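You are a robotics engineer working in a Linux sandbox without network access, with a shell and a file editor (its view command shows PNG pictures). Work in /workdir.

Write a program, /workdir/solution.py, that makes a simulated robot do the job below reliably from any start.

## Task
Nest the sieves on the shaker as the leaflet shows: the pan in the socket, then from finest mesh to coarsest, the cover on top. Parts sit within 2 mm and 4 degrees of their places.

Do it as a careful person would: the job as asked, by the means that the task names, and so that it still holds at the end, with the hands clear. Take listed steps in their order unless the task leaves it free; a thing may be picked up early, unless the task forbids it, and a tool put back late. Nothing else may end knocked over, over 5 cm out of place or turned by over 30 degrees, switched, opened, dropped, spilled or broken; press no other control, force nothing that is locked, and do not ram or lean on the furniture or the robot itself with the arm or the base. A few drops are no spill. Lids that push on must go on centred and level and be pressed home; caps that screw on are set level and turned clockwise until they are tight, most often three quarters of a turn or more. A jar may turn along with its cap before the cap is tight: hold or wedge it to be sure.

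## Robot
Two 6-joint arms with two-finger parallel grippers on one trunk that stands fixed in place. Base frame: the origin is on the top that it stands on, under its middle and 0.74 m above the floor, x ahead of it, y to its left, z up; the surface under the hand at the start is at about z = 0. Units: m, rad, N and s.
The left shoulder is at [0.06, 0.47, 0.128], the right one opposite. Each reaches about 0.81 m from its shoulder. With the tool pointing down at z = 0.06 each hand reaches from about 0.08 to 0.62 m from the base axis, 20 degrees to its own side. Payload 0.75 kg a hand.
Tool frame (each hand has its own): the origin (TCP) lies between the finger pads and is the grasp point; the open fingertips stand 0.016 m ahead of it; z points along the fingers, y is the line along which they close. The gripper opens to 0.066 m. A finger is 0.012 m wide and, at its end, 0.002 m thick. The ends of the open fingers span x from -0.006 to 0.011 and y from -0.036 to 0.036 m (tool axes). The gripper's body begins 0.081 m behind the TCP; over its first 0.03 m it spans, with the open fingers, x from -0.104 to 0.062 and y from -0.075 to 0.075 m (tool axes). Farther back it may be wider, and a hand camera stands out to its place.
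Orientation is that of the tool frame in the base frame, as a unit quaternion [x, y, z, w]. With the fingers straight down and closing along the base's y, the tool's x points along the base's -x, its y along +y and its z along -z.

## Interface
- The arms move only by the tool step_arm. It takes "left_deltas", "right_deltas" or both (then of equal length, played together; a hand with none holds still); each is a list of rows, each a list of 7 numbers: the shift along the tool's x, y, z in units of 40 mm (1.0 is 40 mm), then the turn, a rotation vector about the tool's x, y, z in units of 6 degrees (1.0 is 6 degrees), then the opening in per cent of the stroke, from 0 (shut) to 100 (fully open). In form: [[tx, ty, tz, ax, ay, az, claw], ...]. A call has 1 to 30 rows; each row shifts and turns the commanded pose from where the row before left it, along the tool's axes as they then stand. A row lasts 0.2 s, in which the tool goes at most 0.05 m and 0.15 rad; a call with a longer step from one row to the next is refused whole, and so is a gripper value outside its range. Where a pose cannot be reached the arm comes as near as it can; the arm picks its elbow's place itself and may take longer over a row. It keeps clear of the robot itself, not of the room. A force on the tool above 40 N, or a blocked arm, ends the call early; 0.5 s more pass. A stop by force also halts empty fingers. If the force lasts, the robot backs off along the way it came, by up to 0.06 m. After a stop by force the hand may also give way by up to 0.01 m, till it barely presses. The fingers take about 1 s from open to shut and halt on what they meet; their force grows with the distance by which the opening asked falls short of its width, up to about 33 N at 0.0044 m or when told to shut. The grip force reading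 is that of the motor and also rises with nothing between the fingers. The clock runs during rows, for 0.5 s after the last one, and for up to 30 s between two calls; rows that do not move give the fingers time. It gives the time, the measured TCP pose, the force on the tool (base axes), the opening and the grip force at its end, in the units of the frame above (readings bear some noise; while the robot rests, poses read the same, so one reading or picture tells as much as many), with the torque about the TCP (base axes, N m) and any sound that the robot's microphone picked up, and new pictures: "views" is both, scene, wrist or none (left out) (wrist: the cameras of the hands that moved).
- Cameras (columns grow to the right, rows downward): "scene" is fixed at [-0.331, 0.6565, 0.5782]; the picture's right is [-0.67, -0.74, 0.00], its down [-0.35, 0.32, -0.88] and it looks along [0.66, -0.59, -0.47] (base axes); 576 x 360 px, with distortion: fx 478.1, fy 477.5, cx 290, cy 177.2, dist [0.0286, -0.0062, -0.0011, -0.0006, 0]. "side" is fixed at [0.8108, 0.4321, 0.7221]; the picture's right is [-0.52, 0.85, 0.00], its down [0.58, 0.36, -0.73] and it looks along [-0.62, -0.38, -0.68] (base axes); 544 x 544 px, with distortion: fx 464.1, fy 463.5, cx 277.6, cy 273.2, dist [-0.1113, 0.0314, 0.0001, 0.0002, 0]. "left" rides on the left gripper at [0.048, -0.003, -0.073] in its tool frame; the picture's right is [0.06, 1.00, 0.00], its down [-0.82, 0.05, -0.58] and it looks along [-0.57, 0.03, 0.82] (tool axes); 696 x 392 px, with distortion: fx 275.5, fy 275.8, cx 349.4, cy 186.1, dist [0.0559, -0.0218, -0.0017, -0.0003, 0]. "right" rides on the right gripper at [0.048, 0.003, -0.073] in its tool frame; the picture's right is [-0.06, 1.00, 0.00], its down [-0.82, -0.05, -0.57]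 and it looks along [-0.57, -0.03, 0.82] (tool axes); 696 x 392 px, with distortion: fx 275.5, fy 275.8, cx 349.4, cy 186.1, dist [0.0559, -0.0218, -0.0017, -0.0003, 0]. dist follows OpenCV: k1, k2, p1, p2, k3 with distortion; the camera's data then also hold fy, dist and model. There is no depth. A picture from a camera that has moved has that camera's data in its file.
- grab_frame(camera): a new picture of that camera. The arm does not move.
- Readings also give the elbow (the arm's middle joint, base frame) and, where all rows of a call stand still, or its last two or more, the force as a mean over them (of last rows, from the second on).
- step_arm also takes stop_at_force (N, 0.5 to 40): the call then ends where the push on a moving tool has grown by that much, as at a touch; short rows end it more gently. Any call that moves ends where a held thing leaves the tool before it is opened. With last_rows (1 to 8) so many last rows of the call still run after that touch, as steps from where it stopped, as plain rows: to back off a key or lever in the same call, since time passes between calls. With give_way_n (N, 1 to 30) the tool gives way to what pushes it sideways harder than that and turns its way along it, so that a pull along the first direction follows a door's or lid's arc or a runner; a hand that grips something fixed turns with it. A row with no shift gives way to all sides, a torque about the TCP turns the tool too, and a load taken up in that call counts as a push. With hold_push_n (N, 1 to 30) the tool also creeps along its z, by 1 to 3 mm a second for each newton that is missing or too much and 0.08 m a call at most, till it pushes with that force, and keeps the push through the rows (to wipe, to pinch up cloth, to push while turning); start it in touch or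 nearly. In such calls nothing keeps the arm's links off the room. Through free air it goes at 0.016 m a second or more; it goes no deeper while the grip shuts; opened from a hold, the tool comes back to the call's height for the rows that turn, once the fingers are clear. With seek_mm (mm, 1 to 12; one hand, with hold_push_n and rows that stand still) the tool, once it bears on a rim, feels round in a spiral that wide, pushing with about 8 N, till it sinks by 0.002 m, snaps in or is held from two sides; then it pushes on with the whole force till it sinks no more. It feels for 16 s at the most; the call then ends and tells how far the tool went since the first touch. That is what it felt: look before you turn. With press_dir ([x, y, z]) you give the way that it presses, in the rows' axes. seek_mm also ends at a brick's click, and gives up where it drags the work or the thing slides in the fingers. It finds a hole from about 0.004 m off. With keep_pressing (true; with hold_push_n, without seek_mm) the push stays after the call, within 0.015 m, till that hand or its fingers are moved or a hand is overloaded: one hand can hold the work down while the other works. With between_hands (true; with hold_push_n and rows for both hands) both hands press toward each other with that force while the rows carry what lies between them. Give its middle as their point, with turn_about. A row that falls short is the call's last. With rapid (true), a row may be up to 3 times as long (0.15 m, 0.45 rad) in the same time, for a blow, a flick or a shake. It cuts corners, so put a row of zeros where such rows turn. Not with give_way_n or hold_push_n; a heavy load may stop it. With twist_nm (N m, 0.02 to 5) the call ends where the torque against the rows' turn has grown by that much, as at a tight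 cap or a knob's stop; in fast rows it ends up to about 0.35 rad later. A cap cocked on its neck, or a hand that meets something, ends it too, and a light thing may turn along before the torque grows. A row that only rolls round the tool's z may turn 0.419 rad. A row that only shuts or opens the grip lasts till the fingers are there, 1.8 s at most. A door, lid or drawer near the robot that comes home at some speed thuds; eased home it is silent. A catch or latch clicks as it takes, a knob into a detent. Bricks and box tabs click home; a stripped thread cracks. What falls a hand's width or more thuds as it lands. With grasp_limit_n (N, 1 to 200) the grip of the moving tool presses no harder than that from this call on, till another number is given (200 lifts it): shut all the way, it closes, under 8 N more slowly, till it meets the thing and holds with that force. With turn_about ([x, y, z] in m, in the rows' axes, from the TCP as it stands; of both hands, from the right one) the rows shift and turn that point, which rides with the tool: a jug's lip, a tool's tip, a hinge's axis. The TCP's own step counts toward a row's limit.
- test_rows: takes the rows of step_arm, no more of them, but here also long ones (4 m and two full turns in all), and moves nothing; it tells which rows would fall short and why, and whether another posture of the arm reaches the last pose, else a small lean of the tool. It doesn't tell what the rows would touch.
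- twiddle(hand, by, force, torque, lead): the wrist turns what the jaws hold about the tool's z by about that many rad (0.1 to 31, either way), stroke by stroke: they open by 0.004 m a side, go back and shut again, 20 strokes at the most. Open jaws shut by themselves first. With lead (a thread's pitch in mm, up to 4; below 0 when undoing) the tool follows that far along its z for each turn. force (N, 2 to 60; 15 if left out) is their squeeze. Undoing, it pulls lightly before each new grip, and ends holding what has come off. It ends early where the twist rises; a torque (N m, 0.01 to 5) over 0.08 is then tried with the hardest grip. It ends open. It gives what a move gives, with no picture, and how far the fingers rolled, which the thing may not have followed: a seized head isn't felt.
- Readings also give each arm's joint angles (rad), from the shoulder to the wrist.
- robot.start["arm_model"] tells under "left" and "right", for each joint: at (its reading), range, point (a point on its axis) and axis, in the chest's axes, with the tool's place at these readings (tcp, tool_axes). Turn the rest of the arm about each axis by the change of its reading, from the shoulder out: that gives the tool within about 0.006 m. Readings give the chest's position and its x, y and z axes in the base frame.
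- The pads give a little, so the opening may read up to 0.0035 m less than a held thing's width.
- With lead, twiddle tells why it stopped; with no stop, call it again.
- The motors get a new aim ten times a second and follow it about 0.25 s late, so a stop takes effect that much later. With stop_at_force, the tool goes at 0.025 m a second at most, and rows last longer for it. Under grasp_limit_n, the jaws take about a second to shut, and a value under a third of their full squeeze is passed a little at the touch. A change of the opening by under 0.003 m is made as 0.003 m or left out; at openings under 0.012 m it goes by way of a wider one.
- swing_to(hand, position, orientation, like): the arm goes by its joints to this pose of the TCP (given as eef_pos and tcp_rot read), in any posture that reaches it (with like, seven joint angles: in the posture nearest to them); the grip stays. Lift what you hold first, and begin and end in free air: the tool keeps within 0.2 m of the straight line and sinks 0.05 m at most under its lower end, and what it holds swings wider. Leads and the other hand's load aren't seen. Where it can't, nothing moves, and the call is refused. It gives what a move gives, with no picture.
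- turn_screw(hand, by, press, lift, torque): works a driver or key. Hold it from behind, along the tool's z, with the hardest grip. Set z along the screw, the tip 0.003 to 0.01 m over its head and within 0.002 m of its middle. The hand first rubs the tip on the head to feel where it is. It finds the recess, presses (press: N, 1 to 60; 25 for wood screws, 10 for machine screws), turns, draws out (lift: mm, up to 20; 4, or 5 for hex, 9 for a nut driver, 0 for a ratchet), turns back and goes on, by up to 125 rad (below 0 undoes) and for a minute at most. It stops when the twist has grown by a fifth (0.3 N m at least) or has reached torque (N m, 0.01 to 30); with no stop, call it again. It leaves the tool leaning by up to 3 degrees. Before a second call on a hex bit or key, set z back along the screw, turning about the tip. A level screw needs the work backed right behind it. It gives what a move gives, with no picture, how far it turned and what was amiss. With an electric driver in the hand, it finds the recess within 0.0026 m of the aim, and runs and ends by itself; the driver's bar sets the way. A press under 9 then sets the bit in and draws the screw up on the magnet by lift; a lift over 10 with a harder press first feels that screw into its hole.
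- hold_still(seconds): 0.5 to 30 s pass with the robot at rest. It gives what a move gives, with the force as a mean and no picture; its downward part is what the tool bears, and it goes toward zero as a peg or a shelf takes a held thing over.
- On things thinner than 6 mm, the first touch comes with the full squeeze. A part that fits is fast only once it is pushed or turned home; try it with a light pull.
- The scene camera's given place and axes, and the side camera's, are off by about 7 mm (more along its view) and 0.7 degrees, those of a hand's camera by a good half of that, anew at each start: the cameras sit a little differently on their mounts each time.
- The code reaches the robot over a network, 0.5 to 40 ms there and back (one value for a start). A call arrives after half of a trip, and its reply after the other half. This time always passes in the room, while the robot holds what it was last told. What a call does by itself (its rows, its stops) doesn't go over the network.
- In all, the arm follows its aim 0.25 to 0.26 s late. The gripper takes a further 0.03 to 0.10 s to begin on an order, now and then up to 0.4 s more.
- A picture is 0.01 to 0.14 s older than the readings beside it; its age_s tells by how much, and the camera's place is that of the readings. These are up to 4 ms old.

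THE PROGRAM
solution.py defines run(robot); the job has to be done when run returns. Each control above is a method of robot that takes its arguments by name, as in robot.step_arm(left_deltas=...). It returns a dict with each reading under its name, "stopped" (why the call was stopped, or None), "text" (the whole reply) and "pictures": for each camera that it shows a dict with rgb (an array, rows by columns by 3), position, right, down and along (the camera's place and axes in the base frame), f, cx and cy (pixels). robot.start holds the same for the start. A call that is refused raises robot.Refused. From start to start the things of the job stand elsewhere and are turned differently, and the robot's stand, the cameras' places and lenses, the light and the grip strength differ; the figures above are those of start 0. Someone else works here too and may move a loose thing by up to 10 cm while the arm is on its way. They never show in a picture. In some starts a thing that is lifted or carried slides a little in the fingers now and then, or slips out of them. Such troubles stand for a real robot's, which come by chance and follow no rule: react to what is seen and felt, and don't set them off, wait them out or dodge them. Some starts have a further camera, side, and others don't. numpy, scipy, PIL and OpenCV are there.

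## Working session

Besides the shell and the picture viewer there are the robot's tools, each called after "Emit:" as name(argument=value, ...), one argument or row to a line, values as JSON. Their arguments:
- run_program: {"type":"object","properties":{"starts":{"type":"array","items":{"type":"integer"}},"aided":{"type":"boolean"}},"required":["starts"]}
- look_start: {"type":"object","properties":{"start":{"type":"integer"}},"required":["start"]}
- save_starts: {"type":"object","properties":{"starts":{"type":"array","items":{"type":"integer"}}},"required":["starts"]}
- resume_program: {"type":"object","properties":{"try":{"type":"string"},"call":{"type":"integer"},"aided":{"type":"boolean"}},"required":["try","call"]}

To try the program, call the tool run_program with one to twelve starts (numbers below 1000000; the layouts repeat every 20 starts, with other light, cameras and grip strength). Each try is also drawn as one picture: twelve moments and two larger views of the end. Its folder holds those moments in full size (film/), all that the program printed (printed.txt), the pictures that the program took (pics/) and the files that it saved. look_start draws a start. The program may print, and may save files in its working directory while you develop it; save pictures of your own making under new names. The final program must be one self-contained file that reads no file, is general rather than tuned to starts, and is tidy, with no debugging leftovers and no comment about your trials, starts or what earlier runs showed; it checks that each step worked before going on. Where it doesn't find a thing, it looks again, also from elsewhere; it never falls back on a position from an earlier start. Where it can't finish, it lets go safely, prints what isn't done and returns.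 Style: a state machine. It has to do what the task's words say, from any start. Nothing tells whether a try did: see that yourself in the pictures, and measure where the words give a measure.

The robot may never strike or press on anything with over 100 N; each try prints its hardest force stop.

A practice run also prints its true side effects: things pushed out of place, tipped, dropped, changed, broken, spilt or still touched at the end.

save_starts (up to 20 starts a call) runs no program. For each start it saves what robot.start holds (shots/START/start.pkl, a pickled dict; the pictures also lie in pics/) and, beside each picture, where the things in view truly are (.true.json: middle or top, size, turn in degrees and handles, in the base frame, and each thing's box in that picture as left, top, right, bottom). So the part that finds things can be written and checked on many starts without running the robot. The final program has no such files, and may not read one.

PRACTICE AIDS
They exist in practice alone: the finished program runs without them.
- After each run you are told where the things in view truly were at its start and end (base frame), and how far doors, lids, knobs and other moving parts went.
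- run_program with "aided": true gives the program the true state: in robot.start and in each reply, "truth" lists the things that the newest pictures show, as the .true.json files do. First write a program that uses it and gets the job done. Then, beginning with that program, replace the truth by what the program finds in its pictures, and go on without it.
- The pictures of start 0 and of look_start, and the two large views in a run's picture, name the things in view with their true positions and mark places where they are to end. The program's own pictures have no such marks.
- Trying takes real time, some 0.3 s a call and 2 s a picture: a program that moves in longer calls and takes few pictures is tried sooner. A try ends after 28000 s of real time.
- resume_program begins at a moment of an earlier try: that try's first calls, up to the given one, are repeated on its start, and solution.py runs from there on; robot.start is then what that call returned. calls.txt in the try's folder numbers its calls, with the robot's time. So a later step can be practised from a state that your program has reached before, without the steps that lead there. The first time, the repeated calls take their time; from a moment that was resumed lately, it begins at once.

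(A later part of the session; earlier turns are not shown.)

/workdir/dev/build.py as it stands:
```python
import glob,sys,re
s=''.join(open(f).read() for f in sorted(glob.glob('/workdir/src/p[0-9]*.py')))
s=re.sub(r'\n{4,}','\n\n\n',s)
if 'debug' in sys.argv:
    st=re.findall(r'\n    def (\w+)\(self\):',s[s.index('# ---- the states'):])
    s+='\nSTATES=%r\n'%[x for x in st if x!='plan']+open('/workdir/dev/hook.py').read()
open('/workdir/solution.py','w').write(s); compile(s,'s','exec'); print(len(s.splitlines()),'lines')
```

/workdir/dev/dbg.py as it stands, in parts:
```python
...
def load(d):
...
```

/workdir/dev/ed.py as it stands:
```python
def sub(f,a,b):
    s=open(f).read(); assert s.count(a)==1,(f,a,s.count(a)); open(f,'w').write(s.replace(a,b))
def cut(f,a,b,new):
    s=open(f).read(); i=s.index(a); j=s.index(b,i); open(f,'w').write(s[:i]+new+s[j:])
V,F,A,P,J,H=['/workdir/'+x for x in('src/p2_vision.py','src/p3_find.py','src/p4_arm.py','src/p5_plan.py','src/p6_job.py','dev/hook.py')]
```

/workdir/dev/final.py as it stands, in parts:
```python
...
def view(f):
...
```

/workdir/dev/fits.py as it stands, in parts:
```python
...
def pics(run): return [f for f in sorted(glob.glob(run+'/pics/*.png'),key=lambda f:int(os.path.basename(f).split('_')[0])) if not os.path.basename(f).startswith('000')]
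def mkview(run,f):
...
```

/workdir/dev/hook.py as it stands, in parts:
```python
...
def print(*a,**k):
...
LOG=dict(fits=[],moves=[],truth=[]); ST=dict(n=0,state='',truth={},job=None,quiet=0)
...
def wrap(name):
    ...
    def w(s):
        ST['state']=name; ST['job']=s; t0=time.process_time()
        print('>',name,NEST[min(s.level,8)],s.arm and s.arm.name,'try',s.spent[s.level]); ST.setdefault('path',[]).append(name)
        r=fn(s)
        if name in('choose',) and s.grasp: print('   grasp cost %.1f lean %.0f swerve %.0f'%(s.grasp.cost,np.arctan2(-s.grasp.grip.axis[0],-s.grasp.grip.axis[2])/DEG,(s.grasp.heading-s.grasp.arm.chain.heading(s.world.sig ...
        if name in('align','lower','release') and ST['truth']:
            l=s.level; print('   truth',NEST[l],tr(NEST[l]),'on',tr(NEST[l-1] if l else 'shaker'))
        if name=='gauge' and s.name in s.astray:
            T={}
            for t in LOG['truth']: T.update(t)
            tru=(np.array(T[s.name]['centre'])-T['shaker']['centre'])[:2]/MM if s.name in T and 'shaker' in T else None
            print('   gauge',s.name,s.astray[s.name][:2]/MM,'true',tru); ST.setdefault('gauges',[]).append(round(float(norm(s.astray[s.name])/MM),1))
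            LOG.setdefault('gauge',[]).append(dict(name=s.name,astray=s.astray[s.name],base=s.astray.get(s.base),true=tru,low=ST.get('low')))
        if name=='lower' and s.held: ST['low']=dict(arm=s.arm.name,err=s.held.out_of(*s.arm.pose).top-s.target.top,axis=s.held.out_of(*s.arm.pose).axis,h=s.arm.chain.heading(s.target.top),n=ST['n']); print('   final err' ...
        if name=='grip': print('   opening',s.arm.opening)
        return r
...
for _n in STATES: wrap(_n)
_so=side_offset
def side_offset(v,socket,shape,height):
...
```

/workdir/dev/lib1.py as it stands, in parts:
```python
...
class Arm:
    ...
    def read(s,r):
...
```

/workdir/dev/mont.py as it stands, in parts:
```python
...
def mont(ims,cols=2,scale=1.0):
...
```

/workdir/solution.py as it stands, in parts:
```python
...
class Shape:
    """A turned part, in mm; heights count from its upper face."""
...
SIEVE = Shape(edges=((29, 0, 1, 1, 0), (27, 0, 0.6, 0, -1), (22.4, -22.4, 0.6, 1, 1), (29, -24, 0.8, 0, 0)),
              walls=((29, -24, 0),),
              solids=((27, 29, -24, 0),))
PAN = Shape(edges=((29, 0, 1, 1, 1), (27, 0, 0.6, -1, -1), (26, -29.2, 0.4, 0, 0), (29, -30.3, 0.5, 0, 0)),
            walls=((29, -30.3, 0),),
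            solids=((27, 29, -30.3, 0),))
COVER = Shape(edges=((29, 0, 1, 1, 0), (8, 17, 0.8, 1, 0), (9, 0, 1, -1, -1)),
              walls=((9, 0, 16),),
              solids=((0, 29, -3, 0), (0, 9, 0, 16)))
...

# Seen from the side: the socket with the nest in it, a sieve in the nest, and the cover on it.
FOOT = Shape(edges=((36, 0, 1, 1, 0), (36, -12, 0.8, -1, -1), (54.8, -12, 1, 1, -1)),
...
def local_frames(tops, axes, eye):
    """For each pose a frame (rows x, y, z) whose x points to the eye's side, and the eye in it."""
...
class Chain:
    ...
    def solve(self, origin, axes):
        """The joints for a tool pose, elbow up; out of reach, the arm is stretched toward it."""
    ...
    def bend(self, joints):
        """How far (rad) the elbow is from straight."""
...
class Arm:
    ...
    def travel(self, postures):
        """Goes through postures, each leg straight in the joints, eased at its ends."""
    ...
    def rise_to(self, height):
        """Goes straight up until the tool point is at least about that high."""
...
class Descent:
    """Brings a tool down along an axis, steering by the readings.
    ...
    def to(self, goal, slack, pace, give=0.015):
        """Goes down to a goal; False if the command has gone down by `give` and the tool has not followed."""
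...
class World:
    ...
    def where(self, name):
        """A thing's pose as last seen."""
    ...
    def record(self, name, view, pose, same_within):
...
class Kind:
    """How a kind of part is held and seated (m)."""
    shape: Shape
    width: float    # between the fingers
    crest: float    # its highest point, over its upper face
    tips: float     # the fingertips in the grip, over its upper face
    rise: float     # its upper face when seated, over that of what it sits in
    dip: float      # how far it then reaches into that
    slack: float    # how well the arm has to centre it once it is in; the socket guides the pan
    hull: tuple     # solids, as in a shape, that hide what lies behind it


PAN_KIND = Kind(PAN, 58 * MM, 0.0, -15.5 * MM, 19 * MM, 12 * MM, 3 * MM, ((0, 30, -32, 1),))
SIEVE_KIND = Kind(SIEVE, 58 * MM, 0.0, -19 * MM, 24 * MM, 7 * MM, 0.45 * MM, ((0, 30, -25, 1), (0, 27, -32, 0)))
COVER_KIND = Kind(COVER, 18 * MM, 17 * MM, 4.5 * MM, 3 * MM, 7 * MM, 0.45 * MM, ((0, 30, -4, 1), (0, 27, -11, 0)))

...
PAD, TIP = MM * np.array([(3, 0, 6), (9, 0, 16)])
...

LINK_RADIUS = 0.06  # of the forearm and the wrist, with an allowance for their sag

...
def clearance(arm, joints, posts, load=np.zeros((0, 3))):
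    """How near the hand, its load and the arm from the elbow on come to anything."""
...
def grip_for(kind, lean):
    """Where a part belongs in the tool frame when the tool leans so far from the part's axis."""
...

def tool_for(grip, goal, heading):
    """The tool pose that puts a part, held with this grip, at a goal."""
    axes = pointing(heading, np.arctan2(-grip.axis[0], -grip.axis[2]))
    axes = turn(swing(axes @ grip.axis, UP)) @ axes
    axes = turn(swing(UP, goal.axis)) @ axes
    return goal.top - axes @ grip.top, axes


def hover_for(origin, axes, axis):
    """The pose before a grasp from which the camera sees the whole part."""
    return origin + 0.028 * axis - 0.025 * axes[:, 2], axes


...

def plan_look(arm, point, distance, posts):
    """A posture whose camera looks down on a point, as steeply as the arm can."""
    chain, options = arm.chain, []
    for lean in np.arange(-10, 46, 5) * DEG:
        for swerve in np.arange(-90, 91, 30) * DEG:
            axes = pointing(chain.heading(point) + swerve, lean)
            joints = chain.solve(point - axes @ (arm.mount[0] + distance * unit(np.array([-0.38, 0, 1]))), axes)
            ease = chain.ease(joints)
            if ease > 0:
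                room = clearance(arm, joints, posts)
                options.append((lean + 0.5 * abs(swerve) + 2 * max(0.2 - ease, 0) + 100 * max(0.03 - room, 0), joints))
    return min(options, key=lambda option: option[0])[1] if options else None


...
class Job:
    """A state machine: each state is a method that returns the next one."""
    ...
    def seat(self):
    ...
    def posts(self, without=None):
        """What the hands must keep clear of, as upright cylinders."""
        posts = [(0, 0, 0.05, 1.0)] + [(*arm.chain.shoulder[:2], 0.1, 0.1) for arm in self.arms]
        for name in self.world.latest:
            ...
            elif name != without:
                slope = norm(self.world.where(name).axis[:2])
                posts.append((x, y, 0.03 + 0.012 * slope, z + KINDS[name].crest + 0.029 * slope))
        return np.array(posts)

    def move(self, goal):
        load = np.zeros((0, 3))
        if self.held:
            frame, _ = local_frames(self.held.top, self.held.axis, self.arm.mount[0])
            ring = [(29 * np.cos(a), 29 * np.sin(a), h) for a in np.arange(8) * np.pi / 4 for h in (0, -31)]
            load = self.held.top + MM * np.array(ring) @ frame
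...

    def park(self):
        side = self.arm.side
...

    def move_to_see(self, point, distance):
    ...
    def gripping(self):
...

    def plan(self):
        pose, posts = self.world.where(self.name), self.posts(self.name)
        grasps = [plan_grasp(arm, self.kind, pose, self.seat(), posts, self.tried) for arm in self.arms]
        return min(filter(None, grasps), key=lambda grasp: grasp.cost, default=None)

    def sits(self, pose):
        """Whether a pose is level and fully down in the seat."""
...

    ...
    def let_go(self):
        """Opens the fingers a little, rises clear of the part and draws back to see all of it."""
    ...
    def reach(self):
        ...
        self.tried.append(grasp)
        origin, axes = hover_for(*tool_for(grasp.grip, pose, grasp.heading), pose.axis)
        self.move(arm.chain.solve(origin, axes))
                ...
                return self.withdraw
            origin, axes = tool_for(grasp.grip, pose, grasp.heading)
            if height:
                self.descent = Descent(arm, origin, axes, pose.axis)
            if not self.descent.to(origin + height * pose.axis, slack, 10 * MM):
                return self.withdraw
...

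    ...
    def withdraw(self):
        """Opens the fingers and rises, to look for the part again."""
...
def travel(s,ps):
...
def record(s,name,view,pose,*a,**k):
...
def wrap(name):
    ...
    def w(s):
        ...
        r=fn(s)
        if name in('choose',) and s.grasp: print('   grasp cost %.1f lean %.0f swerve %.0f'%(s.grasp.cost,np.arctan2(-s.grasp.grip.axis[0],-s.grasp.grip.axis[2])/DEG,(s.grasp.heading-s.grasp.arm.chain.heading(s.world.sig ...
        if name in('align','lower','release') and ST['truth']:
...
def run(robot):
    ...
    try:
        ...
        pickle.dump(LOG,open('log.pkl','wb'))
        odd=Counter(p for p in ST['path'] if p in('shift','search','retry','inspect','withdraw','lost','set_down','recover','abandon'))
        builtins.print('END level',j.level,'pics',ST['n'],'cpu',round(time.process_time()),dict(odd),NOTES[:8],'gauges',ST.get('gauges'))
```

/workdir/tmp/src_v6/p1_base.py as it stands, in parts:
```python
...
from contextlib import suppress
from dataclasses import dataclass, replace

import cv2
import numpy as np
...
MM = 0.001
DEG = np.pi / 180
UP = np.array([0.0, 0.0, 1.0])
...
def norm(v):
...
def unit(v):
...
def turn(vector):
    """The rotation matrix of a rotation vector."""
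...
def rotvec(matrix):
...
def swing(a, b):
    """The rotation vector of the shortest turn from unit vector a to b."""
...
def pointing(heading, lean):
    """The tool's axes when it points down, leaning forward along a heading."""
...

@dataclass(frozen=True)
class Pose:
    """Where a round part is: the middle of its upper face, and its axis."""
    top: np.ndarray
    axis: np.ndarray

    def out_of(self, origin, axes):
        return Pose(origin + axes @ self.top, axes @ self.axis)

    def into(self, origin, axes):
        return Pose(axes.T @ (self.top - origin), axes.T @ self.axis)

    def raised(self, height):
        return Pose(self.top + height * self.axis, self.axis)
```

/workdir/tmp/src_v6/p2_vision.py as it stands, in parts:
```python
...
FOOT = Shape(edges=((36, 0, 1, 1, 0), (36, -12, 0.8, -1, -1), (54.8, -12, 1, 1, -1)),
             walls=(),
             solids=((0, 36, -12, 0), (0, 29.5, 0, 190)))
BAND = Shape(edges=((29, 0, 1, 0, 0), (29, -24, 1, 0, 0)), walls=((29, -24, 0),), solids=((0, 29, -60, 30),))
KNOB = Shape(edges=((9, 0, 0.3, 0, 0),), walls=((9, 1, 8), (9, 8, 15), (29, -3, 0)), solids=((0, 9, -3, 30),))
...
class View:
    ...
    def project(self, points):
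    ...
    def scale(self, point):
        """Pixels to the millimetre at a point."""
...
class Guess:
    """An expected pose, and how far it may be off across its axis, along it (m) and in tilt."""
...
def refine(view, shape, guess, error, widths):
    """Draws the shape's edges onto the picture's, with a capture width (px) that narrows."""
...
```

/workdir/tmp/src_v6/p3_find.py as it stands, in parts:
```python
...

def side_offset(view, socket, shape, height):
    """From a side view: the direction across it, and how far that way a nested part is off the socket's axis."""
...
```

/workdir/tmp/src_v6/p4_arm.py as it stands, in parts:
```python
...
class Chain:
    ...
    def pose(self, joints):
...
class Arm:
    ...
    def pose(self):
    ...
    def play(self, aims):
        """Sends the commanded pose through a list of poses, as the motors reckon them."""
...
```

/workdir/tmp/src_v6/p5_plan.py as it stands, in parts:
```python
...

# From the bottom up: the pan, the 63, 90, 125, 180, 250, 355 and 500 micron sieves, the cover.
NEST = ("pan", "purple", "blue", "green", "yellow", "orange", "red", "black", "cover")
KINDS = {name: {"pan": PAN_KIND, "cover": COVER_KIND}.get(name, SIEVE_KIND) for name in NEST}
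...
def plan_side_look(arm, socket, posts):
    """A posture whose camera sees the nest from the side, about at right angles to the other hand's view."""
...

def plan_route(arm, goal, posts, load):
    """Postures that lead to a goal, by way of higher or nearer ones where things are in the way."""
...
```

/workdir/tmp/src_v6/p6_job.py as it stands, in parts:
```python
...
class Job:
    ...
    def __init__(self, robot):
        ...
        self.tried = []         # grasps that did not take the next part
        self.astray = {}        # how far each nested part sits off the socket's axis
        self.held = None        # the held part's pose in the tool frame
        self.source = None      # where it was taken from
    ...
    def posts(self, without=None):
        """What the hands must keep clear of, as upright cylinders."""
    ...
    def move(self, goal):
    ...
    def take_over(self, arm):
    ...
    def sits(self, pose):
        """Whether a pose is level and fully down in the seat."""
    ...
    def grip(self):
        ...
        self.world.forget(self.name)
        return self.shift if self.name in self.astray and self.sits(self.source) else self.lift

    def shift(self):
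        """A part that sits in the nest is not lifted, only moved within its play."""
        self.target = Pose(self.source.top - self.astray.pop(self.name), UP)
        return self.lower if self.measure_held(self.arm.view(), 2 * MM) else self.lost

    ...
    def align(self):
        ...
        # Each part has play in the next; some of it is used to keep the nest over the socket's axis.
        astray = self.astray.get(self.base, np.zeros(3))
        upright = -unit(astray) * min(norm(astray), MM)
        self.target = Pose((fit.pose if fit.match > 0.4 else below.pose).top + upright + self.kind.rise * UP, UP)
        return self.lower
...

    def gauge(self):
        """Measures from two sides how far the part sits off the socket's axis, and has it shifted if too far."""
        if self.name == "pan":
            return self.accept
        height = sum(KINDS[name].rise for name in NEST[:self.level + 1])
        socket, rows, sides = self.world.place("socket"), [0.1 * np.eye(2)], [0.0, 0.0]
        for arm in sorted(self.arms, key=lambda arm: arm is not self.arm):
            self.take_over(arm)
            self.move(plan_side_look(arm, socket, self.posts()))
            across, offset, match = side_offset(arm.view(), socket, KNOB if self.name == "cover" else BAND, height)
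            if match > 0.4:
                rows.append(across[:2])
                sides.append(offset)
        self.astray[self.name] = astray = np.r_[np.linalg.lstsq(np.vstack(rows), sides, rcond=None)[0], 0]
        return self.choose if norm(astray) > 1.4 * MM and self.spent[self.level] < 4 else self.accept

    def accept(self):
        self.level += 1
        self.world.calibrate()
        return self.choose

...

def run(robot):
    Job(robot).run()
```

```bash
cd /workdir && cat > tmp/e1.py <<'E'
exec(open('/workdir/dev/ed.py').read())
s=open(F).read(); i=s.index('def side_offset')
s=s[:i].rstrip()+'''


def side_offsets(view, socket, stack):
    """For each shape and height in the nest: the direction across a side view, and its offset that way."""
    foot = refine(view, FOOT, Guess(Pose(socket, UP), 4 * MM, 4 * MM, 1.5 * DEG), np.zeros(5), (4, 3, 2, 1.4, 0.9))
    foot = refine(view, FOOT, Guess(foot.pose, 2 * MM, MM, 2 * DEG), np.zeros(5), (1.4, 0.9, 0.6, 0.6))
    rows = []
    for shape, height in stack:
        place = foot.pose.raised(height)
        part = refine(view, shape, Guess(place, 2 * MM, MM, 0.01 * DEG), np.zeros(5), (3, 2, 1.4, 0.9, 0.6, 0.6))
        across = unit(np.cross(place.axis, place.top - view.eye))
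        rows.append(np.r_[across[:2], (part.pose.top - place.top) @ across] * (min(foot.match, part.match) > 0.4))
    return rows
'''
open(F,'w').write(s)
sub(P,'''def plan_route(''','''def plan_shift(offsets):
    """How to shift the top one of parts with these offsets from the axis, so that the nest stands straightest.

    A part drags the one below it along as soon as its play is used up.
    """
    steps = np.arange(-2, 2.1, 0.2) * MM
    chain = [np.array([(x, y, 0) for x in steps for y in steps])]
    for offset in offsets[-2::-1]:
        gap = offset - chain[-1]
        chain.append(chain[-1] + unit(gap) * np.minimum(norm(gap), PLAY)[:, None])
    return chain[0][(norm(np.array(chain)) ** 4).sum(0).argmin()] - offsets[-1]


def plan_route(''')
sub(P,'''# From the bottom up:''','''PLAY = 0.5 * MM     # of each part in the one below it

# From the bottom up:''')
sub(J,'''        self.astray = {}        # how far each nested part sits off the socket's axis
''','''        self.astray = []        # how far each nested part sits off the socket's axis
        self.shifts = Counter() # corrections of that, by level
''')
sub(J,'''        return self.shift if self.name in self.astray and self.sits(self.source) else self.lift
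''','''        return self.shift if len(self.astray) > self.level and self.sits(self.source) else self.lift
''')
sub(J,'''        """A part that sits in the nest is not lifted, only moved within its play."""
        self.target = Pose(self.source.top - self.astray.pop(self.name), UP)
''','''        """A part that sits in the nest is not lifted, only moved aside to straighten the nest."""
        self.shifts[self.level] += 1
        self.target = Pose(self.source.top + plan_shift(self.astray), UP)
''')
sub(J,'''        astray = self.astray.get(self.base, np.zeros(3))
        upright = -unit(astray) * min(norm(astray), MM)
''','''        upright = plan_shift(self.astray[:self.level]) if self.level else np.zeros(3)
        upright = unit(upright) * min(norm(upright), 0.8 * MM)
''')
cut(J,'    def gauge(self):','    def accept(self):','''    def gauge(self):
        """Measures from two sides how far the parts sit off the socket's axis, and has them shifted if too far."""
        self.astray = [np.zeros(3)]
        if self.name == "pan":
            return self.accept
        heights = np.cumsum([KINDS[name].rise for name in NEST[:self.level + 1]])
        stack = [(KNOB if name == "cover" else BAND, height) for name, height in zip(NEST, heights)][1:]
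        socket, sides = self.world.place("socket"), []
        for arm in sorted(self.arms, key=lambda arm: arm is not self.arm):
            self.take_over(arm)
            self.move(plan_side_look(arm, socket, self.posts()))
            sides.append(side_offsets(arm.view(), socket, stack))
        for pair in zip(*sides):
            rows = np.vstack([*pair, 0.1 * np.eye(2, 3)])
            self.astray.append(np.r_[np.linalg.lstsq(rows[:, :2], rows[:, 2], rcond=None)[0], 0])
        crooked = norm(np.array(self.astray)).max() > 1.35 * MM
        may_shift = self.shifts[self.level] < 3 and self.spent[self.level] < self.TRIES - 3
        return self.choose if crooked and may_shift else self.accept

''')
cut(H,"        if name=='gauge' and s.name in s.astray:","        if name=='lower' and s.held","""        if name=='gauge' and s.level:
            T={}
            for t in LOG['truth']: T.update(t)
            tru=[(np.array(T[n]['centre'])-T['shaker']['centre'])[:2]/MM if n in T and 'shaker' in T else None for n in NEST[:s.level+1]]
            print('   gauge',s.name,' '.join('(%.1f,%.1f)'%tuple(a[:2]/MM) for a in s.astray[1:]),'true',tru[-1]); ST.setdefault('gauges',[]).append(round(float(norm(np.array(s.astray)).max()/MM),1))
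            LOG.setdefault('gauge',[]).append(dict(name=s.name,astray=np.array(s.astray),true=tru,low=ST.get('low')))
""")
cut(H,"_so=side_offset","def run(robot)","""_so=side_offsets
def side_offsets(v,socket,stack):
    r=_so(v,socket,stack); print('   side pic%d %s'%(v.n,v.arm.name),np.array(r)[:,2]/MM)
    LOG.setdefault('side',[]).append(dict(n=v.n,meta=v.meta,eye=v.eye,axes=v.axes,mask=v.maskargs,arm=v.arm.name,socket=socket,level=ST['job'].level)); return r
""")
E
python3 tmp/e1.py && python3 dev/build.py debug && python3 - <<'E'
import sys
__name__='x'
exec(open('/workdir/dev/fits.py').read())
o=np.array([(0,-0.5,0),(0.3,-0.9,0),(1.1,-1.3,0),(1.2,-1.9,0),(1.5,-2.6,0),(1.6,-3.7,0),(1.4,-4.1,0)])*MM
print(plan_shift(list(o))/MM, plan_shift([np.zeros(3)])/MM, plan_shift([np.zeros(3),np.array([.001,0,0])])/MM)
run='runs/020_start104'; L=pickle.load(open(run+'/log.pkl','rb')); ims=[]
for s in L['scans']:
    if 43<=s['n']<=49:
        v=mkview(run,s); c=np.array([0.324,0.254,0.039]); p=v.project(c)
        if 20<p[0]<676 and 20<p[1]<372:
            k=3; M=np.array([[k,0,150-k*p[0]],[0,k,150-k*p[1]]]); ims.append(cv2.warpAffine(cv2.imread(pics(run)[s['n']-1]),M,(300,300),flags=cv2.INTER_CUBIC))
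cv2.imwrite('tmp/a.png',mont(ims,4))
E
```

```text
1530 lines
[-2.   4.9  0. ] [-0. -0.  0.] [-1. -0.  0.]
```

View /workdir/tmp/a.png

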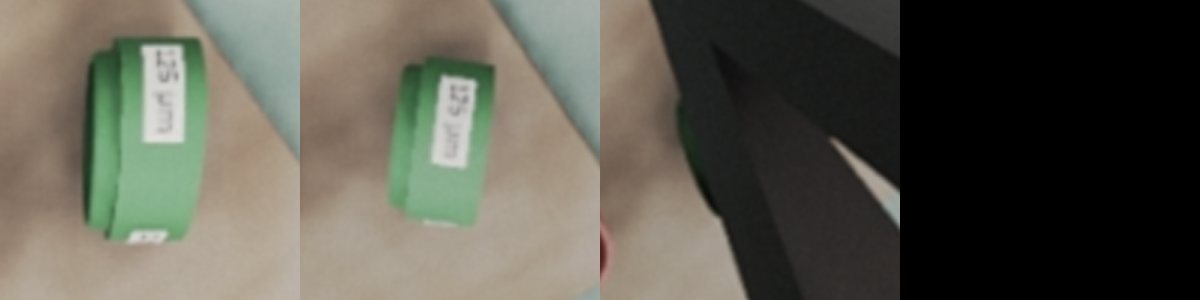

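```bash
cd /workdir && cat > tmp/e2.py <<'E'
exec(open('/workdir/dev/ed.py').read())
B='/workdir/src/p1_base.py'
sub(B,'''        return Pose(self.top + height * self.axis, self.axis)
''','''        return Pose(self.top + height * self.axis, self.axis)

    @property
    def fallen(self):
        return self.axis[2] < np.cos(35 * DEG)

    @property
    def approach(self):
        """The direction from which a hand comes for it."""
        return UP if self.fallen else self.axis
''')
sub(V,'''# Seen from the side: the socket''','''# On its side or upside down: a sieve with its skirt, and the pan.
FALLEN_SIEVE = Shape(edges=((29, 0, 1, 0, 0), (27, 0, 0.5, 0, 0), (22.4, -22.4, 0.6, 0, 0), (29, -24, 0.6, 0, 0),
                            (26.4, -31, 1, 0, 0)),
                     walls=((29, -24, 0), (26.4, -31, -24)),
                     solids=((27, 29, -24, 0), (24.5, 26.4, -31, -24), (0, 27, -24, -22.4)))
FALLEN_PAN = Shape(edges=((29, 0, 1, 0, 0), (27, 0, 0.6, 0, 0), (26, -29.2, 0.4, 0, 0), (29, -31, 1, 0, 0)),
                   walls=((29, -31, 0),),
                   solids=((27, 29, -31, 0), (0, 27, -31, -29.2)))

# Seen from the side: the socket''')
cut(P,'def tool_for(','def hover_for(','''def tool_for(grip, goal, heading, lean=None):
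    """The tool pose that puts a part, held with this grip, at a goal; about upright unless a lean is given."""
    axes = pointing(heading, np.arctan2(-grip.axis[0], -grip.axis[2]) if lean is None else lean)
    axes = turn(swing(axes @ grip.axis, goal.axis)) @ axes
    return goal.top - axes @ grip.top, axes


def rims(pose):
    """Points round the upper and the lower edge of a part."""
    frame, _ = local_frames(pose.top, pose.axis, pose.top + UP)
    ring = [(29 * np.cos(a), 29 * np.sin(a), h) for a in np.arange(8) * np.pi / 4 for h in (0, -31)]
    return pose.top + MM * np.array(ring) @ frame


''')
cut(P,'@dataclass(frozen=True)\nclass Grasp','def plan_look(','''@dataclass(frozen=True)
class Grasp:
    arm: Arm
    heading: float
    lean: float
    grip: Pose

    def tool(self, pose):
        return tool_for(self.grip, pose, self.heading, self.lean)

    def cost(self, pose, posts, tried):
        """How awkward it is to take a part this way; endless if the arm cannot."""
        chain, (origin, axes) = self.arm.chain, self.tool(pose)
        postures = [chain.solve(*tool) for tool in ((origin, axes), hover_for(origin, axes, pose.approach))]
        ease = min(chain.ease(joints) for joints in postures)
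        if ease < 0:
            return np.inf
        room = min(clearance(self.arm, joints, posts) for joints in postures)
        again = sum(np.exp(-(norm(rotvec(axes.T @ old.tool(pose)[1])) / (25 * DEG)) ** 2)
                    for old in tried if old.arm is self.arm)
        return lack(ease, 0.3, 0.15) + lack(room, 0.018, 0.006) + 30 * max(-axes[0, 2] - 0.1, 0) ** 2 + 2 * again


def lack(value, wanted, scale):
    return (max(wanted - value, 0) / scale) ** 2


def grasps_to_nest(arm, kind, pose, seat):
    """The grasps with which an arm could bring an upright part to its seat, each with a charge."""
    chain = arm.chain
    for lean in np.arange(15, 51, 5) * DEG:
        grip = grip_for(kind, lean)
        over_seat = chain.solve(*tool_for(grip, seat.raised(0.035), chain.heading(seat.top)))
        if chain.ease(over_seat) < 0:
            continue
        # A stretched arm sags and overshoots; leaning the tool lets the elbow bend.
        strain = lack(chain.ease(over_seat), 0.3, 0.15) + lack(chain.bend(over_seat), 1, 0.2)
        for swerve in np.arange(-120, 121, 10) * DEG:
            yield (((lean - 25 * DEG) / (20 * DEG)) ** 2 + (swerve / (60 * DEG)) ** 2 + strain,
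                   Grasp(arm, chain.heading(pose.top) + swerve, lean, grip))


def grasps_to_turn(arm, pose):
    """The grasps across a fallen part that let a change of the tool's lean turn it toward upright."""
    spread = 180 if norm(pose.axis[:2]) > 0.3 else 20
    for heading in np.arctan2(pose.axis[1], pose.axis[0]) + np.arange(0, 360, spread) * DEG:
        for lean in LEANS:
            axis = unit(pointing(heading, lean).T @ pose.axis * [1, 0, 1])
            tilt = np.arccos(pose.axis[2])
            gain = tilt - min(np.arccos((pointing(0, last) @ axis)[2]) for last in LEANS)
            yield lack(gain, min(tilt - 15 * DEG, 80 * DEG), 8 * DEG), Grasp(arm, heading, lean, Pose(PAD + 0.016 * axis, axis))


def plan_grasp(arms, kind, pose, seat, posts, tried):
    """The best way for either arm to take a part, or None."""
    options = []
    for arm in arms:
        past_nest = arm.side * (pose.top - seat.top)[1] < -0.06
        for charge, grasp in grasps_to_turn(arm, pose) if pose.fallen else grasps_to_nest(arm, kind, pose, seat):
            options.append((charge + 15 * past_nest + grasp.cost(pose, posts, tried), grasp))
    cost, grasp = min(options, key=lambda option: option[0], default=(np.inf, None))
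    return grasp if cost < np.inf else None


def plan_stand(arm, held, spots, posts):
    """The tool pose that sets a held part on the freest of some spots of the table, as upright as may be."""
    chain, options = arm.chain, []
    tilts = {lean: np.arccos((pointing(0, lean) @ held.axis)[2]) for lean in LEANS}
    for spot in spots:
        free = (norm(spot[:2] - posts[:, :2]) - posts[:, 2]).min()
        for lean in sorted(tilts, key=tilts.get)[:3]:
            for swerve in np.arange(-90, 91, 30) * DEG:
                axes = pointing(chain.heading(spot) + swerve, lean)
                load = rims(held) @ axes.T
                origin = np.r_[spot[:2] - load.mean(0)[:2], -load[:, 2].min()]
                joints = chain.solve(origin + 0.005 * UP, axes)
                options.append((lack(free, 0.06, 0.008) + lack(clearance(arm, joints, posts), 0.018, 0.006)
                                + lack(chain.ease(joints), 0.3, 0.08) + tilts[lean] / (6 * DEG)
                                + (swerve / (60 * DEG)) ** 2 + norm(origin - arm.pose[0]) / 0.1, origin, axes))
    return min(options, key=lambda option: option[0])[1:]


''')
sub(P,'''LINK_RADIUS = 0.06 ''','''LEANS = np.arange(-25, 56, 5) * DEG     # that the hand can take just over the table
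LINK_RADIUS = 0.06 ''')
sub(P,'''    shape: Shape
    width''','''    shape: Shape
    fallen: Shape
    width''')
sub(P,'Kind(PAN, ','Kind(PAN, FALLEN_PAN, '); sub(P,'Kind(SIEVE, ','Kind(SIEVE, FALLEN_SIEVE, '); sub(P,'Kind(COVER, ','Kind(COVER, None, ')
cut(J,'    def move(self, goal):','    def park(self)','''    def move(self, goal):
        load = rims(self.held) if self.held else np.zeros((0, 3))
        self.arm.travel(plan_route(self.arm, goal, self.posts(), load))

''')
cut(J,'    def plan(self):','    def sits(self','''    def plan(self):
        pose = self.world.where(self.name)
        return plan_grasp(self.arms, self.kind, pose, self.seat(), self.posts(self.name), self.tried)

''')
sub(J,'''hover_for(*tool_for(grasp.grip, pose, grasp.heading), pose.axis)''','''hover_for(*grasp.tool(pose), pose.approach)''')
sub(J,'''            origin, axes = tool_for(grasp.grip, pose, grasp.heading)
            if height:
                self.descent = Descent(arm, origin, axes, pose.axis)
            if not self.descent.to(origin + height * pose.axis, slack, 10 * MM):''','''            origin, axes = grasp.tool(pose)
            if height:
                self.descent = Descent(arm, origin, axes, pose.approach)
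            if not self.descent.to(origin + height * pose.approach, slack, 10 * MM):''')
sub(J,'''        return self.shift if len(self.astray) > self.level and self.sits(self.source) else self.lift
''','''        if self.source.fallen:
            return self.stand_up
        return self.shift if len(self.astray) > self.level and self.sits(self.source) else self.lift

    def stand_up(self):
        """Turns a part that had fallen over toward upright, and sets it on a spot that is known to be free."""
        arm = self.arm
        arm.rise_to(0.1)
        known = [place for place in self.world.places.values() if place[2] < 0.06]
        spots = [(a + b) / 2 for a, b in combinations_with_replacement(known, 2) if norm(a - b) < 0.25]
        origin, axes = plan_stand(arm, self.held, spots, self.posts())
        self.move(arm.chain.solve(origin + 0.055 * UP, axes))
        Descent(arm, origin, axes, UP).to(origin, 3 * MM, 6 * MM, 6 * MM)
        self.world.traces[self.name] = self.held.out_of(*arm.pose).top
        self.let_go()
        return self.search
''')
sub(J,'plan_shift(self.astray), UP)','plan_shift(self.astray[:self.level + 1]), UP)')
sub(J,'''        if self.held:
            return self.retry if self.gripping() else self.lost
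''','''        if self.held and self.gripping():
            return self.stand_up if self.source.fallen else self.retry
        if self.held:
            return self.lost
''')
sub(J,'''                slope = norm(self.world.where(name).axis[:2])
                posts.append((x, y, 0.03 + 0.012 * slope, z + KINDS[name].crest + 0.029 * slope))
''','''                pose = self.world.where(name)
                posts.append((x, y, 0.03 + 0.012 * norm(pose.axis[:2]), rims(pose)[:, 2].max() + KINDS[name].crest))
''')
sub(B,'from dataclasses import dataclass, replace\n','from dataclasses import dataclass, replace\nfrom itertools import combinations_with_replacement\n')
sub(H,"print('   grasp cost %.1f lean %.0f swerve %.0f'%(s.grasp.cost,np.arctan2(-s.grasp.grip.axis[0],-s.grasp.grip.axis[2])/DEG,","print('   grasp cost %.1f lean %.0f swerve %.0f'%(s.grasp.cost(s.world.latest[s.name].pose,s.posts(s.name),[]) if s.name in s.world.latest else 0,s.grasp.lean/DEG,")
sub(H,"in('shift','search',","in('stand_up','shift','search',")
sub(H,"        j.run()\n","        (PRELUDE if 'PRELUDE' in globals() else Job.run)(j)\n")
sub('/workdir/dev/build.py',"open('/workdir/solution.py','w')","for a in sys.argv[2:]: s+=open(a).read()\nopen('/workdir/solution.py','w')")
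E
python3 tmp/e2.py && cat > dev/pre_common.py <<'E'

def flipped(p): return Pose(p.top-0.031*p.axis,-p.axis)
def drive(j,state,until):
    while state and state.__name__ not in until:
        try: state=state()
        except Interrupted as e: print('A move ended early:',e); state=j.recover
    return state and state.__name__
RND=np.random.default_rng(int(time.time()))
def lay_down(j,level):
    """practice only: takes an upright part and lays it on its side"""
    global grasps_to_nest
    keep=grasps_to_nest; j.level=level
    grasps_to_nest=lambda arm,kind,pose,seat:[(abs(sw)/60+(50-l)/3,Grasp(arm,arm.chain.heading(pose.top)+sw*DEG,l*DEG,grip_for(kind,l*DEG))) for sw in range(-120,121,10) for l in(50,45)]
    st=drive(j,j.choose,('lift','finish')); grasps_to_nest=keep
    if st!='lift': return False
    arm=j.arm; arm.rise_to(0.1); spot=j.source.top
    for _ in range(50):
        axes=pointing(RND.uniform(-np.pi,np.pi),-28*DEG); load=rims(j.held)@axes.T
        origin=np.r_[spot[:2]-load.mean(0)[:2],-load[:,2].min()]; q=arm.chain.solve(origin,axes)
        if arm.chain.ease(q)>0.1 and clearance(arm,q,j.posts())>0.008: break
    try:
        j.move(arm.chain.solve(origin+0.055*UP,axes)); Descent(arm,origin,axes,UP).to(origin,3*MM,6*MM,6*MM)
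        j.let_go()
    except Interrupted: j.withdraw()
    j.world.traces[j.name]=spot; arm.rise_to(0.14); return True
def snap(j,tag):
    v=j.arm.view(); LOG.setdefault('snaps',[]).append(dict(n=v.n,meta=v.meta,eye=v.eye,axes=v.axes,mask=v.maskargs,name=j.name,tag=tag,truth=ST['truth'],arm=v.arm.name,known={n:j.world.where(n).top for n in j.world.latest})); return v
E
cat > dev/pre_data.py <<'E'
def PRELUDE(j):
    drive(j,j.survey,('choose',))
    for level in RND.permutation(8)[:8]:
        if not lay_down(j,level): continue
        spot=j.world.traces[j.name]*[1,1,0]+0.035*UP; arm=j.arm
        for k in range(2):
            j.move_to_see(spot+[*RND.normal(size=2)*0.04,0],0.3); v=snap(j,'search')
        j.move_to_see(spot,0.2); v=snap(j,'look'); t=ST['truth'].get(j.name)
        if t: spot=np.array(t['centre']); j.world.record(j.name,v,Pose(spot,unit(np.array([1.0,0,0.01]))),0)
        for k in range(3):
            for _ in range(30):
                axes=pointing(RND.uniform(-np.pi,np.pi),RND.uniform(-20,45)*DEG); q=arm.chain.solve(spot+0.045*UP-0.03*axes[:,2],axes)
                if arm.chain.ease(q)>0.1 and clearance(arm,q,j.posts())>0.008: j.move(q); snap(j,'hover'); break
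        arm.rise_to(0.15)
    j.park()
E
python3 dev/build.py debug dev/pre_common.py dev/pre_data.py
```

```text
1658 lines
```

Emit:
run_program(
  starts=[3,8,14],
  aided=true,
)

```text
start 3: the program ran to its end; ended at 770 s after 507 calls; force stops 0; side effects: none; picture: runs/022_start3/film.png
truly, at the start (base frame, m): sieve shaker middle [0.293, -0.103, 0.042], turned -88.0 degrees; receiver pan middle [0.243, -0.387, 0.026], turned -81.0 degrees; purple test sieve middle [0.367, 0.242, 0.026], turned -151.0 degrees; blue test sieve middle [0.32, -0.24, 0.026], turned 171.0 degrees; green test sieve middle [0.174, 0.249, 0.022], turned 114.0 degrees; yellow test sieve middle [0.208, -0.251, 0.026], turned -90.0 degrees; orange test sieve middle [0.364, 0.074, 0.026], turned -115.0 degrees; red test sieve middle [0.237, 0.16, 0.026], turned -90.0 degrees; black test sieve middle [0.334, -0.364, 0.026], turned -166.0 degrees; sieve cover middle [0.255, 0.069, 0.024], turned 149.0 degrees; wide sieve board middle [0.28, 0.16, 0.005], turned -90.0 degrees; short sieve board middle [0.28, -0.3, 0.005], turned -90.0 degrees; sieve nest leaflet middle [0.564, 0.162, 0.133], turned -91.0 degrees
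truly, at the end (base frame, m): sieve shaker middle [0.293, -0.103, 0.042], turned -88.0 degrees; receiver pan middle [0.245, -0.39, 0.039], turned -81.0 degrees; purple test sieve middle [0.439, 0.239, 0.029], turned -2.0 degrees; blue test sieve middle [0.314, -0.256, 0.039], turned 39.0 degrees; green test sieve middle [0.159, 0.308, 0.029], turned 41.0 degrees; yellow test sieve middle [0.201, -0.256, 0.038], turned 163.0 degrees; orange test sieve middle [0.358, 0.078, 0.039], turned 26.0 degrees; red test sieve middle [0.243, 0.154, 0.039], turned -156.0 degrees; black test sieve middle [0.33, -0.362, 0.039], turned -85.0 degrees; sieve cover middle [0.255, 0.069, 0.024], turned 149.0 degrees; short sieve board middle [0.281, -0.299, 0.005], turned -90.0 degrees; wide sieve board middle [0.28, 0.16, 0.005], turned -90.0 degrees; sieve nest leaflet middle [0.57, 0.159, 0.133], turned -92.0 degrees
END level 6 pics 82 cpu 50 {'withdraw': 3, 'search': 1} [] gauges None

start 8: the program ran to its end; ended at 714 s after 494 calls; force stops 0; side effects: none; picture: runs/022_start8/film.png
truly, at the start (base frame, m): sieve shaker middle [0.296, -0.052, 0.042], turned -90.0 degrees; receiver pan middle [0.201, -0.287, 0.026], turned 37.0 degrees; purple test sieve middle [0.166, 0.301, 0.022], turned -33.0 degrees; blue test sieve middle [0.333, -0.191, 0.026], turned 87.0 degrees; green test sieve middle [0.313, 0.302, 0.026], turned 129.0 degrees; yellow test sieve middle [0.237, -0.205, 0.026], turned -90.0 degrees; orange test sieve middle [0.312, 0.129, 0.026], turned -91.0 degrees; red test sieve middle [0.227, 0.218, 0.026], turned -91.0 degrees; black test sieve middle [0.359, -0.342, 0.022], turned -167.0 degrees; sieve cover middle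 [0.226, 0.13, 0.024], turned -91.0 degrees; sieve nest leaflet middle [0.505, 0.224, 0.133], turned -88.0 degrees; wide sieve board middle [0.27, 0.217, 0.005], turned -91.0 degrees; short sieve board middle [0.28, -0.25, 0.005], turned -90.0 degrees
truly, at the end (base frame, m): sieve shaker middle [0.296, -0.052, 0.042], turned -90.0 degrees; receiver pan middle [0.2, -0.288, 0.039], turned 108.0 degrees; purple test sieve middle [0.152, 0.348, 0.016], turned 36.0 degrees; blue test sieve middle [0.327, -0.204, 0.039], turned 37.0 degrees; green test sieve middle [0.31, 0.31, 0.039], turned 33.0 degrees; yellow test sieve middle [0.231, -0.211, 0.039], turned 96.0 degrees; orange test sieve middle [0.281, 0.129, 0.027], turned 20.0 degrees; red test sieve middle [0.217, 0.222, 0.039], turned -159.0 degrees; black test sieve middle [0.369, -0.342, 0.038], turned -55.0 degrees; sieve cover middle [0.224, 0.13, 0.024], turned -90.0 degrees; short sieve board middle [0.281, -0.249, 0.005], turned -90.0 degrees; wide sieve board middle [0.27, 0.217, 0.005], turned -91.0 degrees; sieve nest leaflet middle [0.526, 0.225, 0.133], turned -85.0 degrees
END level 5 pics 78 cpu 39 {} [] gauges None

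start 14: the program ran to its end; ended at 82 s after 39 calls; force stops 0; side effects: none; picture: runs/022_start14/film.png
truly, at the start (base frame, m): sieve shaker middle [0.35, -0.09, 0.042], turned -90.0 degrees; receiver pan middle [0.253, -0.323, 0.026], turned -146.0 degrees; purple test sieve middle [0.397, 0.271, 0.026], turned 118.0 degrees; blue test sieve middle [0.369, -0.224, 0.026], turned 56.0 degrees; green test sieve middle [0.222, 0.241, 0.021], turned -24.0 degrees; yellow test sieve middle [0.237, -0.215, 0.022], turned 26.0 degrees; orange test sieve middle [0.373, 0.072, 0.026], turned -90.0 degrees; red test sieve middle [0.362, 0.178, 0.026], turned 100.0 degrees; black test sieve middle [0.422, -0.376, 0.023], turned 45.0 degrees; sieve cover middle [0.287, 0.072, 0.024], turned -90.0 degrees; wide sieve board middle [0.33, 0.16, 0.005], turned -90.0 degrees; short sieve board middle [0.33, -0.3, 0.005], turned -90.0 degrees; sieve nest leaflet middle [0.605, 0.214, 0.133], turned -92.0 degrees
truly, at the end (base frame, m): sieve shaker middle [0.35, -0.09, 0.042], turned -90.0 degrees; receiver pan middle [0.253, -0.323, 0.026], turned -146.0 degrees; purple test sieve middle [0.397, 0.271, 0.026], turned 118.0 degrees; blue test sieve middle [0.369, -0.224, 0.026], turned 56.0 degrees; green test sieve middle [0.221, 0.244, 0.021], turned -30.0 degrees; yellow test sieve middle [0.237, -0.215, 0.022], turned 26.0 degrees; orange test sieve middle [0.373, 0.072, 0.026], turned -90.0 degrees; red test sieve middle [0.362, 0.178, 0.026], turned 100.0 degrees; black test sieve middle [0.422, -0.376, 0.023], turned 45.0 degrees; sieve cover middle [0.287, 0.072, 0.024], turned -90.0 degrees; wide sieve board middle [0.33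, 0.16, 0.005], turned -90.0 degrees; short sieve board middle [0.33, -0.3, 0.005], turned -90.0 degrees; sieve nest leaflet middle [0.605, 0.214, 0.133], turned -92.0 degrees
Traceback (most recent call last):
  File "solution.py", line 1611, in run
    (PRELUDE if 'PRELUDE' in globals() else Job.run)(j)
    ~~~~~~~~~~~~~~~~~~~~~~~~~~~~~~~~~~~~~~~~~~~~~~~~^^^
  File "solution.py", line 1647, in PRELUDE
    if not lay_down(j,level): continue
           ~~~~~~~~^^^^^^^^^
  File "solution.py", line 1632, in lay_down
    arm=j.arm; arm.rise_to(0.1); spot=j.source.top
               ~~~~~~~~~~~^^^^^
  File "solution.py", line 686, in rise_to
    self.nudge(UP * min(short + 4 * MM, 0.1), start=self.chain.pose(joints))
    ~~~~~~~~~~^^^^^^^^^^^^^^^^^^^^^^^^^^^^^^^^^^^^^^^^^^^^^^^^^^^^^^^^^^^^^^
  File "solution.py", line 1557, in nudge
    p=s.pose[0]; _nudge(s,shift,*a,**k); j=ST['job']; h=turn(UP*s.chain.heading(p)).T; ex=''
                 ~~~~~~^^^^^^^^^^^^^^^^
  File "solution.py", line 672, in nudge
    self.play([(origin + shift * s, turn(spin * s) @ axes)
    ~~~~~~~~~^^^^^^^^^^^^^^^^^^^^^^^^^^^^^^^^^^^^^^^^^^^^^
  File "solution.py", line 1570, in play
    try: _play(s,aims)
         ~~~~~^^^^^^^^
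  File "solution.py", line 646, in play
    raise Interrupted(reply["stopped"] or "the pose is out of reach")
<run_path>.Interrupted: stopped in row 9 (left hand): the held thing left the tool; the commanded pose is now the measured one
END level 3 pics 10 cpu 26 {'search': 1} [] gauges None
```

```bash
cd /workdir && cat > dev/snaps.py <<'E'
import sys
args=sys.argv[1:]; __name__='x'
exec(open('/workdir/dev/fits.py').read())
def snaps(runs):
    for run in sorted(sum([glob.glob(a) for a in runs],[])):
        L=pickle.load(open(run+'/log.pkl','rb'))
        for s in L.get('snaps',[]):
            t=s['truth'].get(s['name'])
            if t: yield run,s,t
def crop(v,c,size=200,half=50,text=''):
    p=v.project(np.array(c)); k=size/2/(v.scale(np.array(c))*half); M=np.array([[k,0,size/2-k*p[0]],[0,k,size/2-k*p[1]]])
    im=cv2.warpAffine((255*(v.image[...,::-1].clip(0,255)/255)**0.75).astype(np.uint8),M,(size,size),flags=cv2.INTER_CUBIC)
    cv2.putText(im,text,(3,size-6),0,0.4,(0,255,255),1); return im
E
python3 - <<'E'
exec(open('/workdir/dev/snaps.py').read())
ims=[crop(mkview(r,s),t['centre'],190,text='%d %s y%.0f t%.0f'%(s['n'],s['tag'][0],t['yaw'],t['tilt'])) for r,s,t in snaps(['runs/022_start3']) if s['tag']!='search']
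cv2.imwrite('tmp/a.png',mont(ims,8))
E
```

```text
(no output)
```

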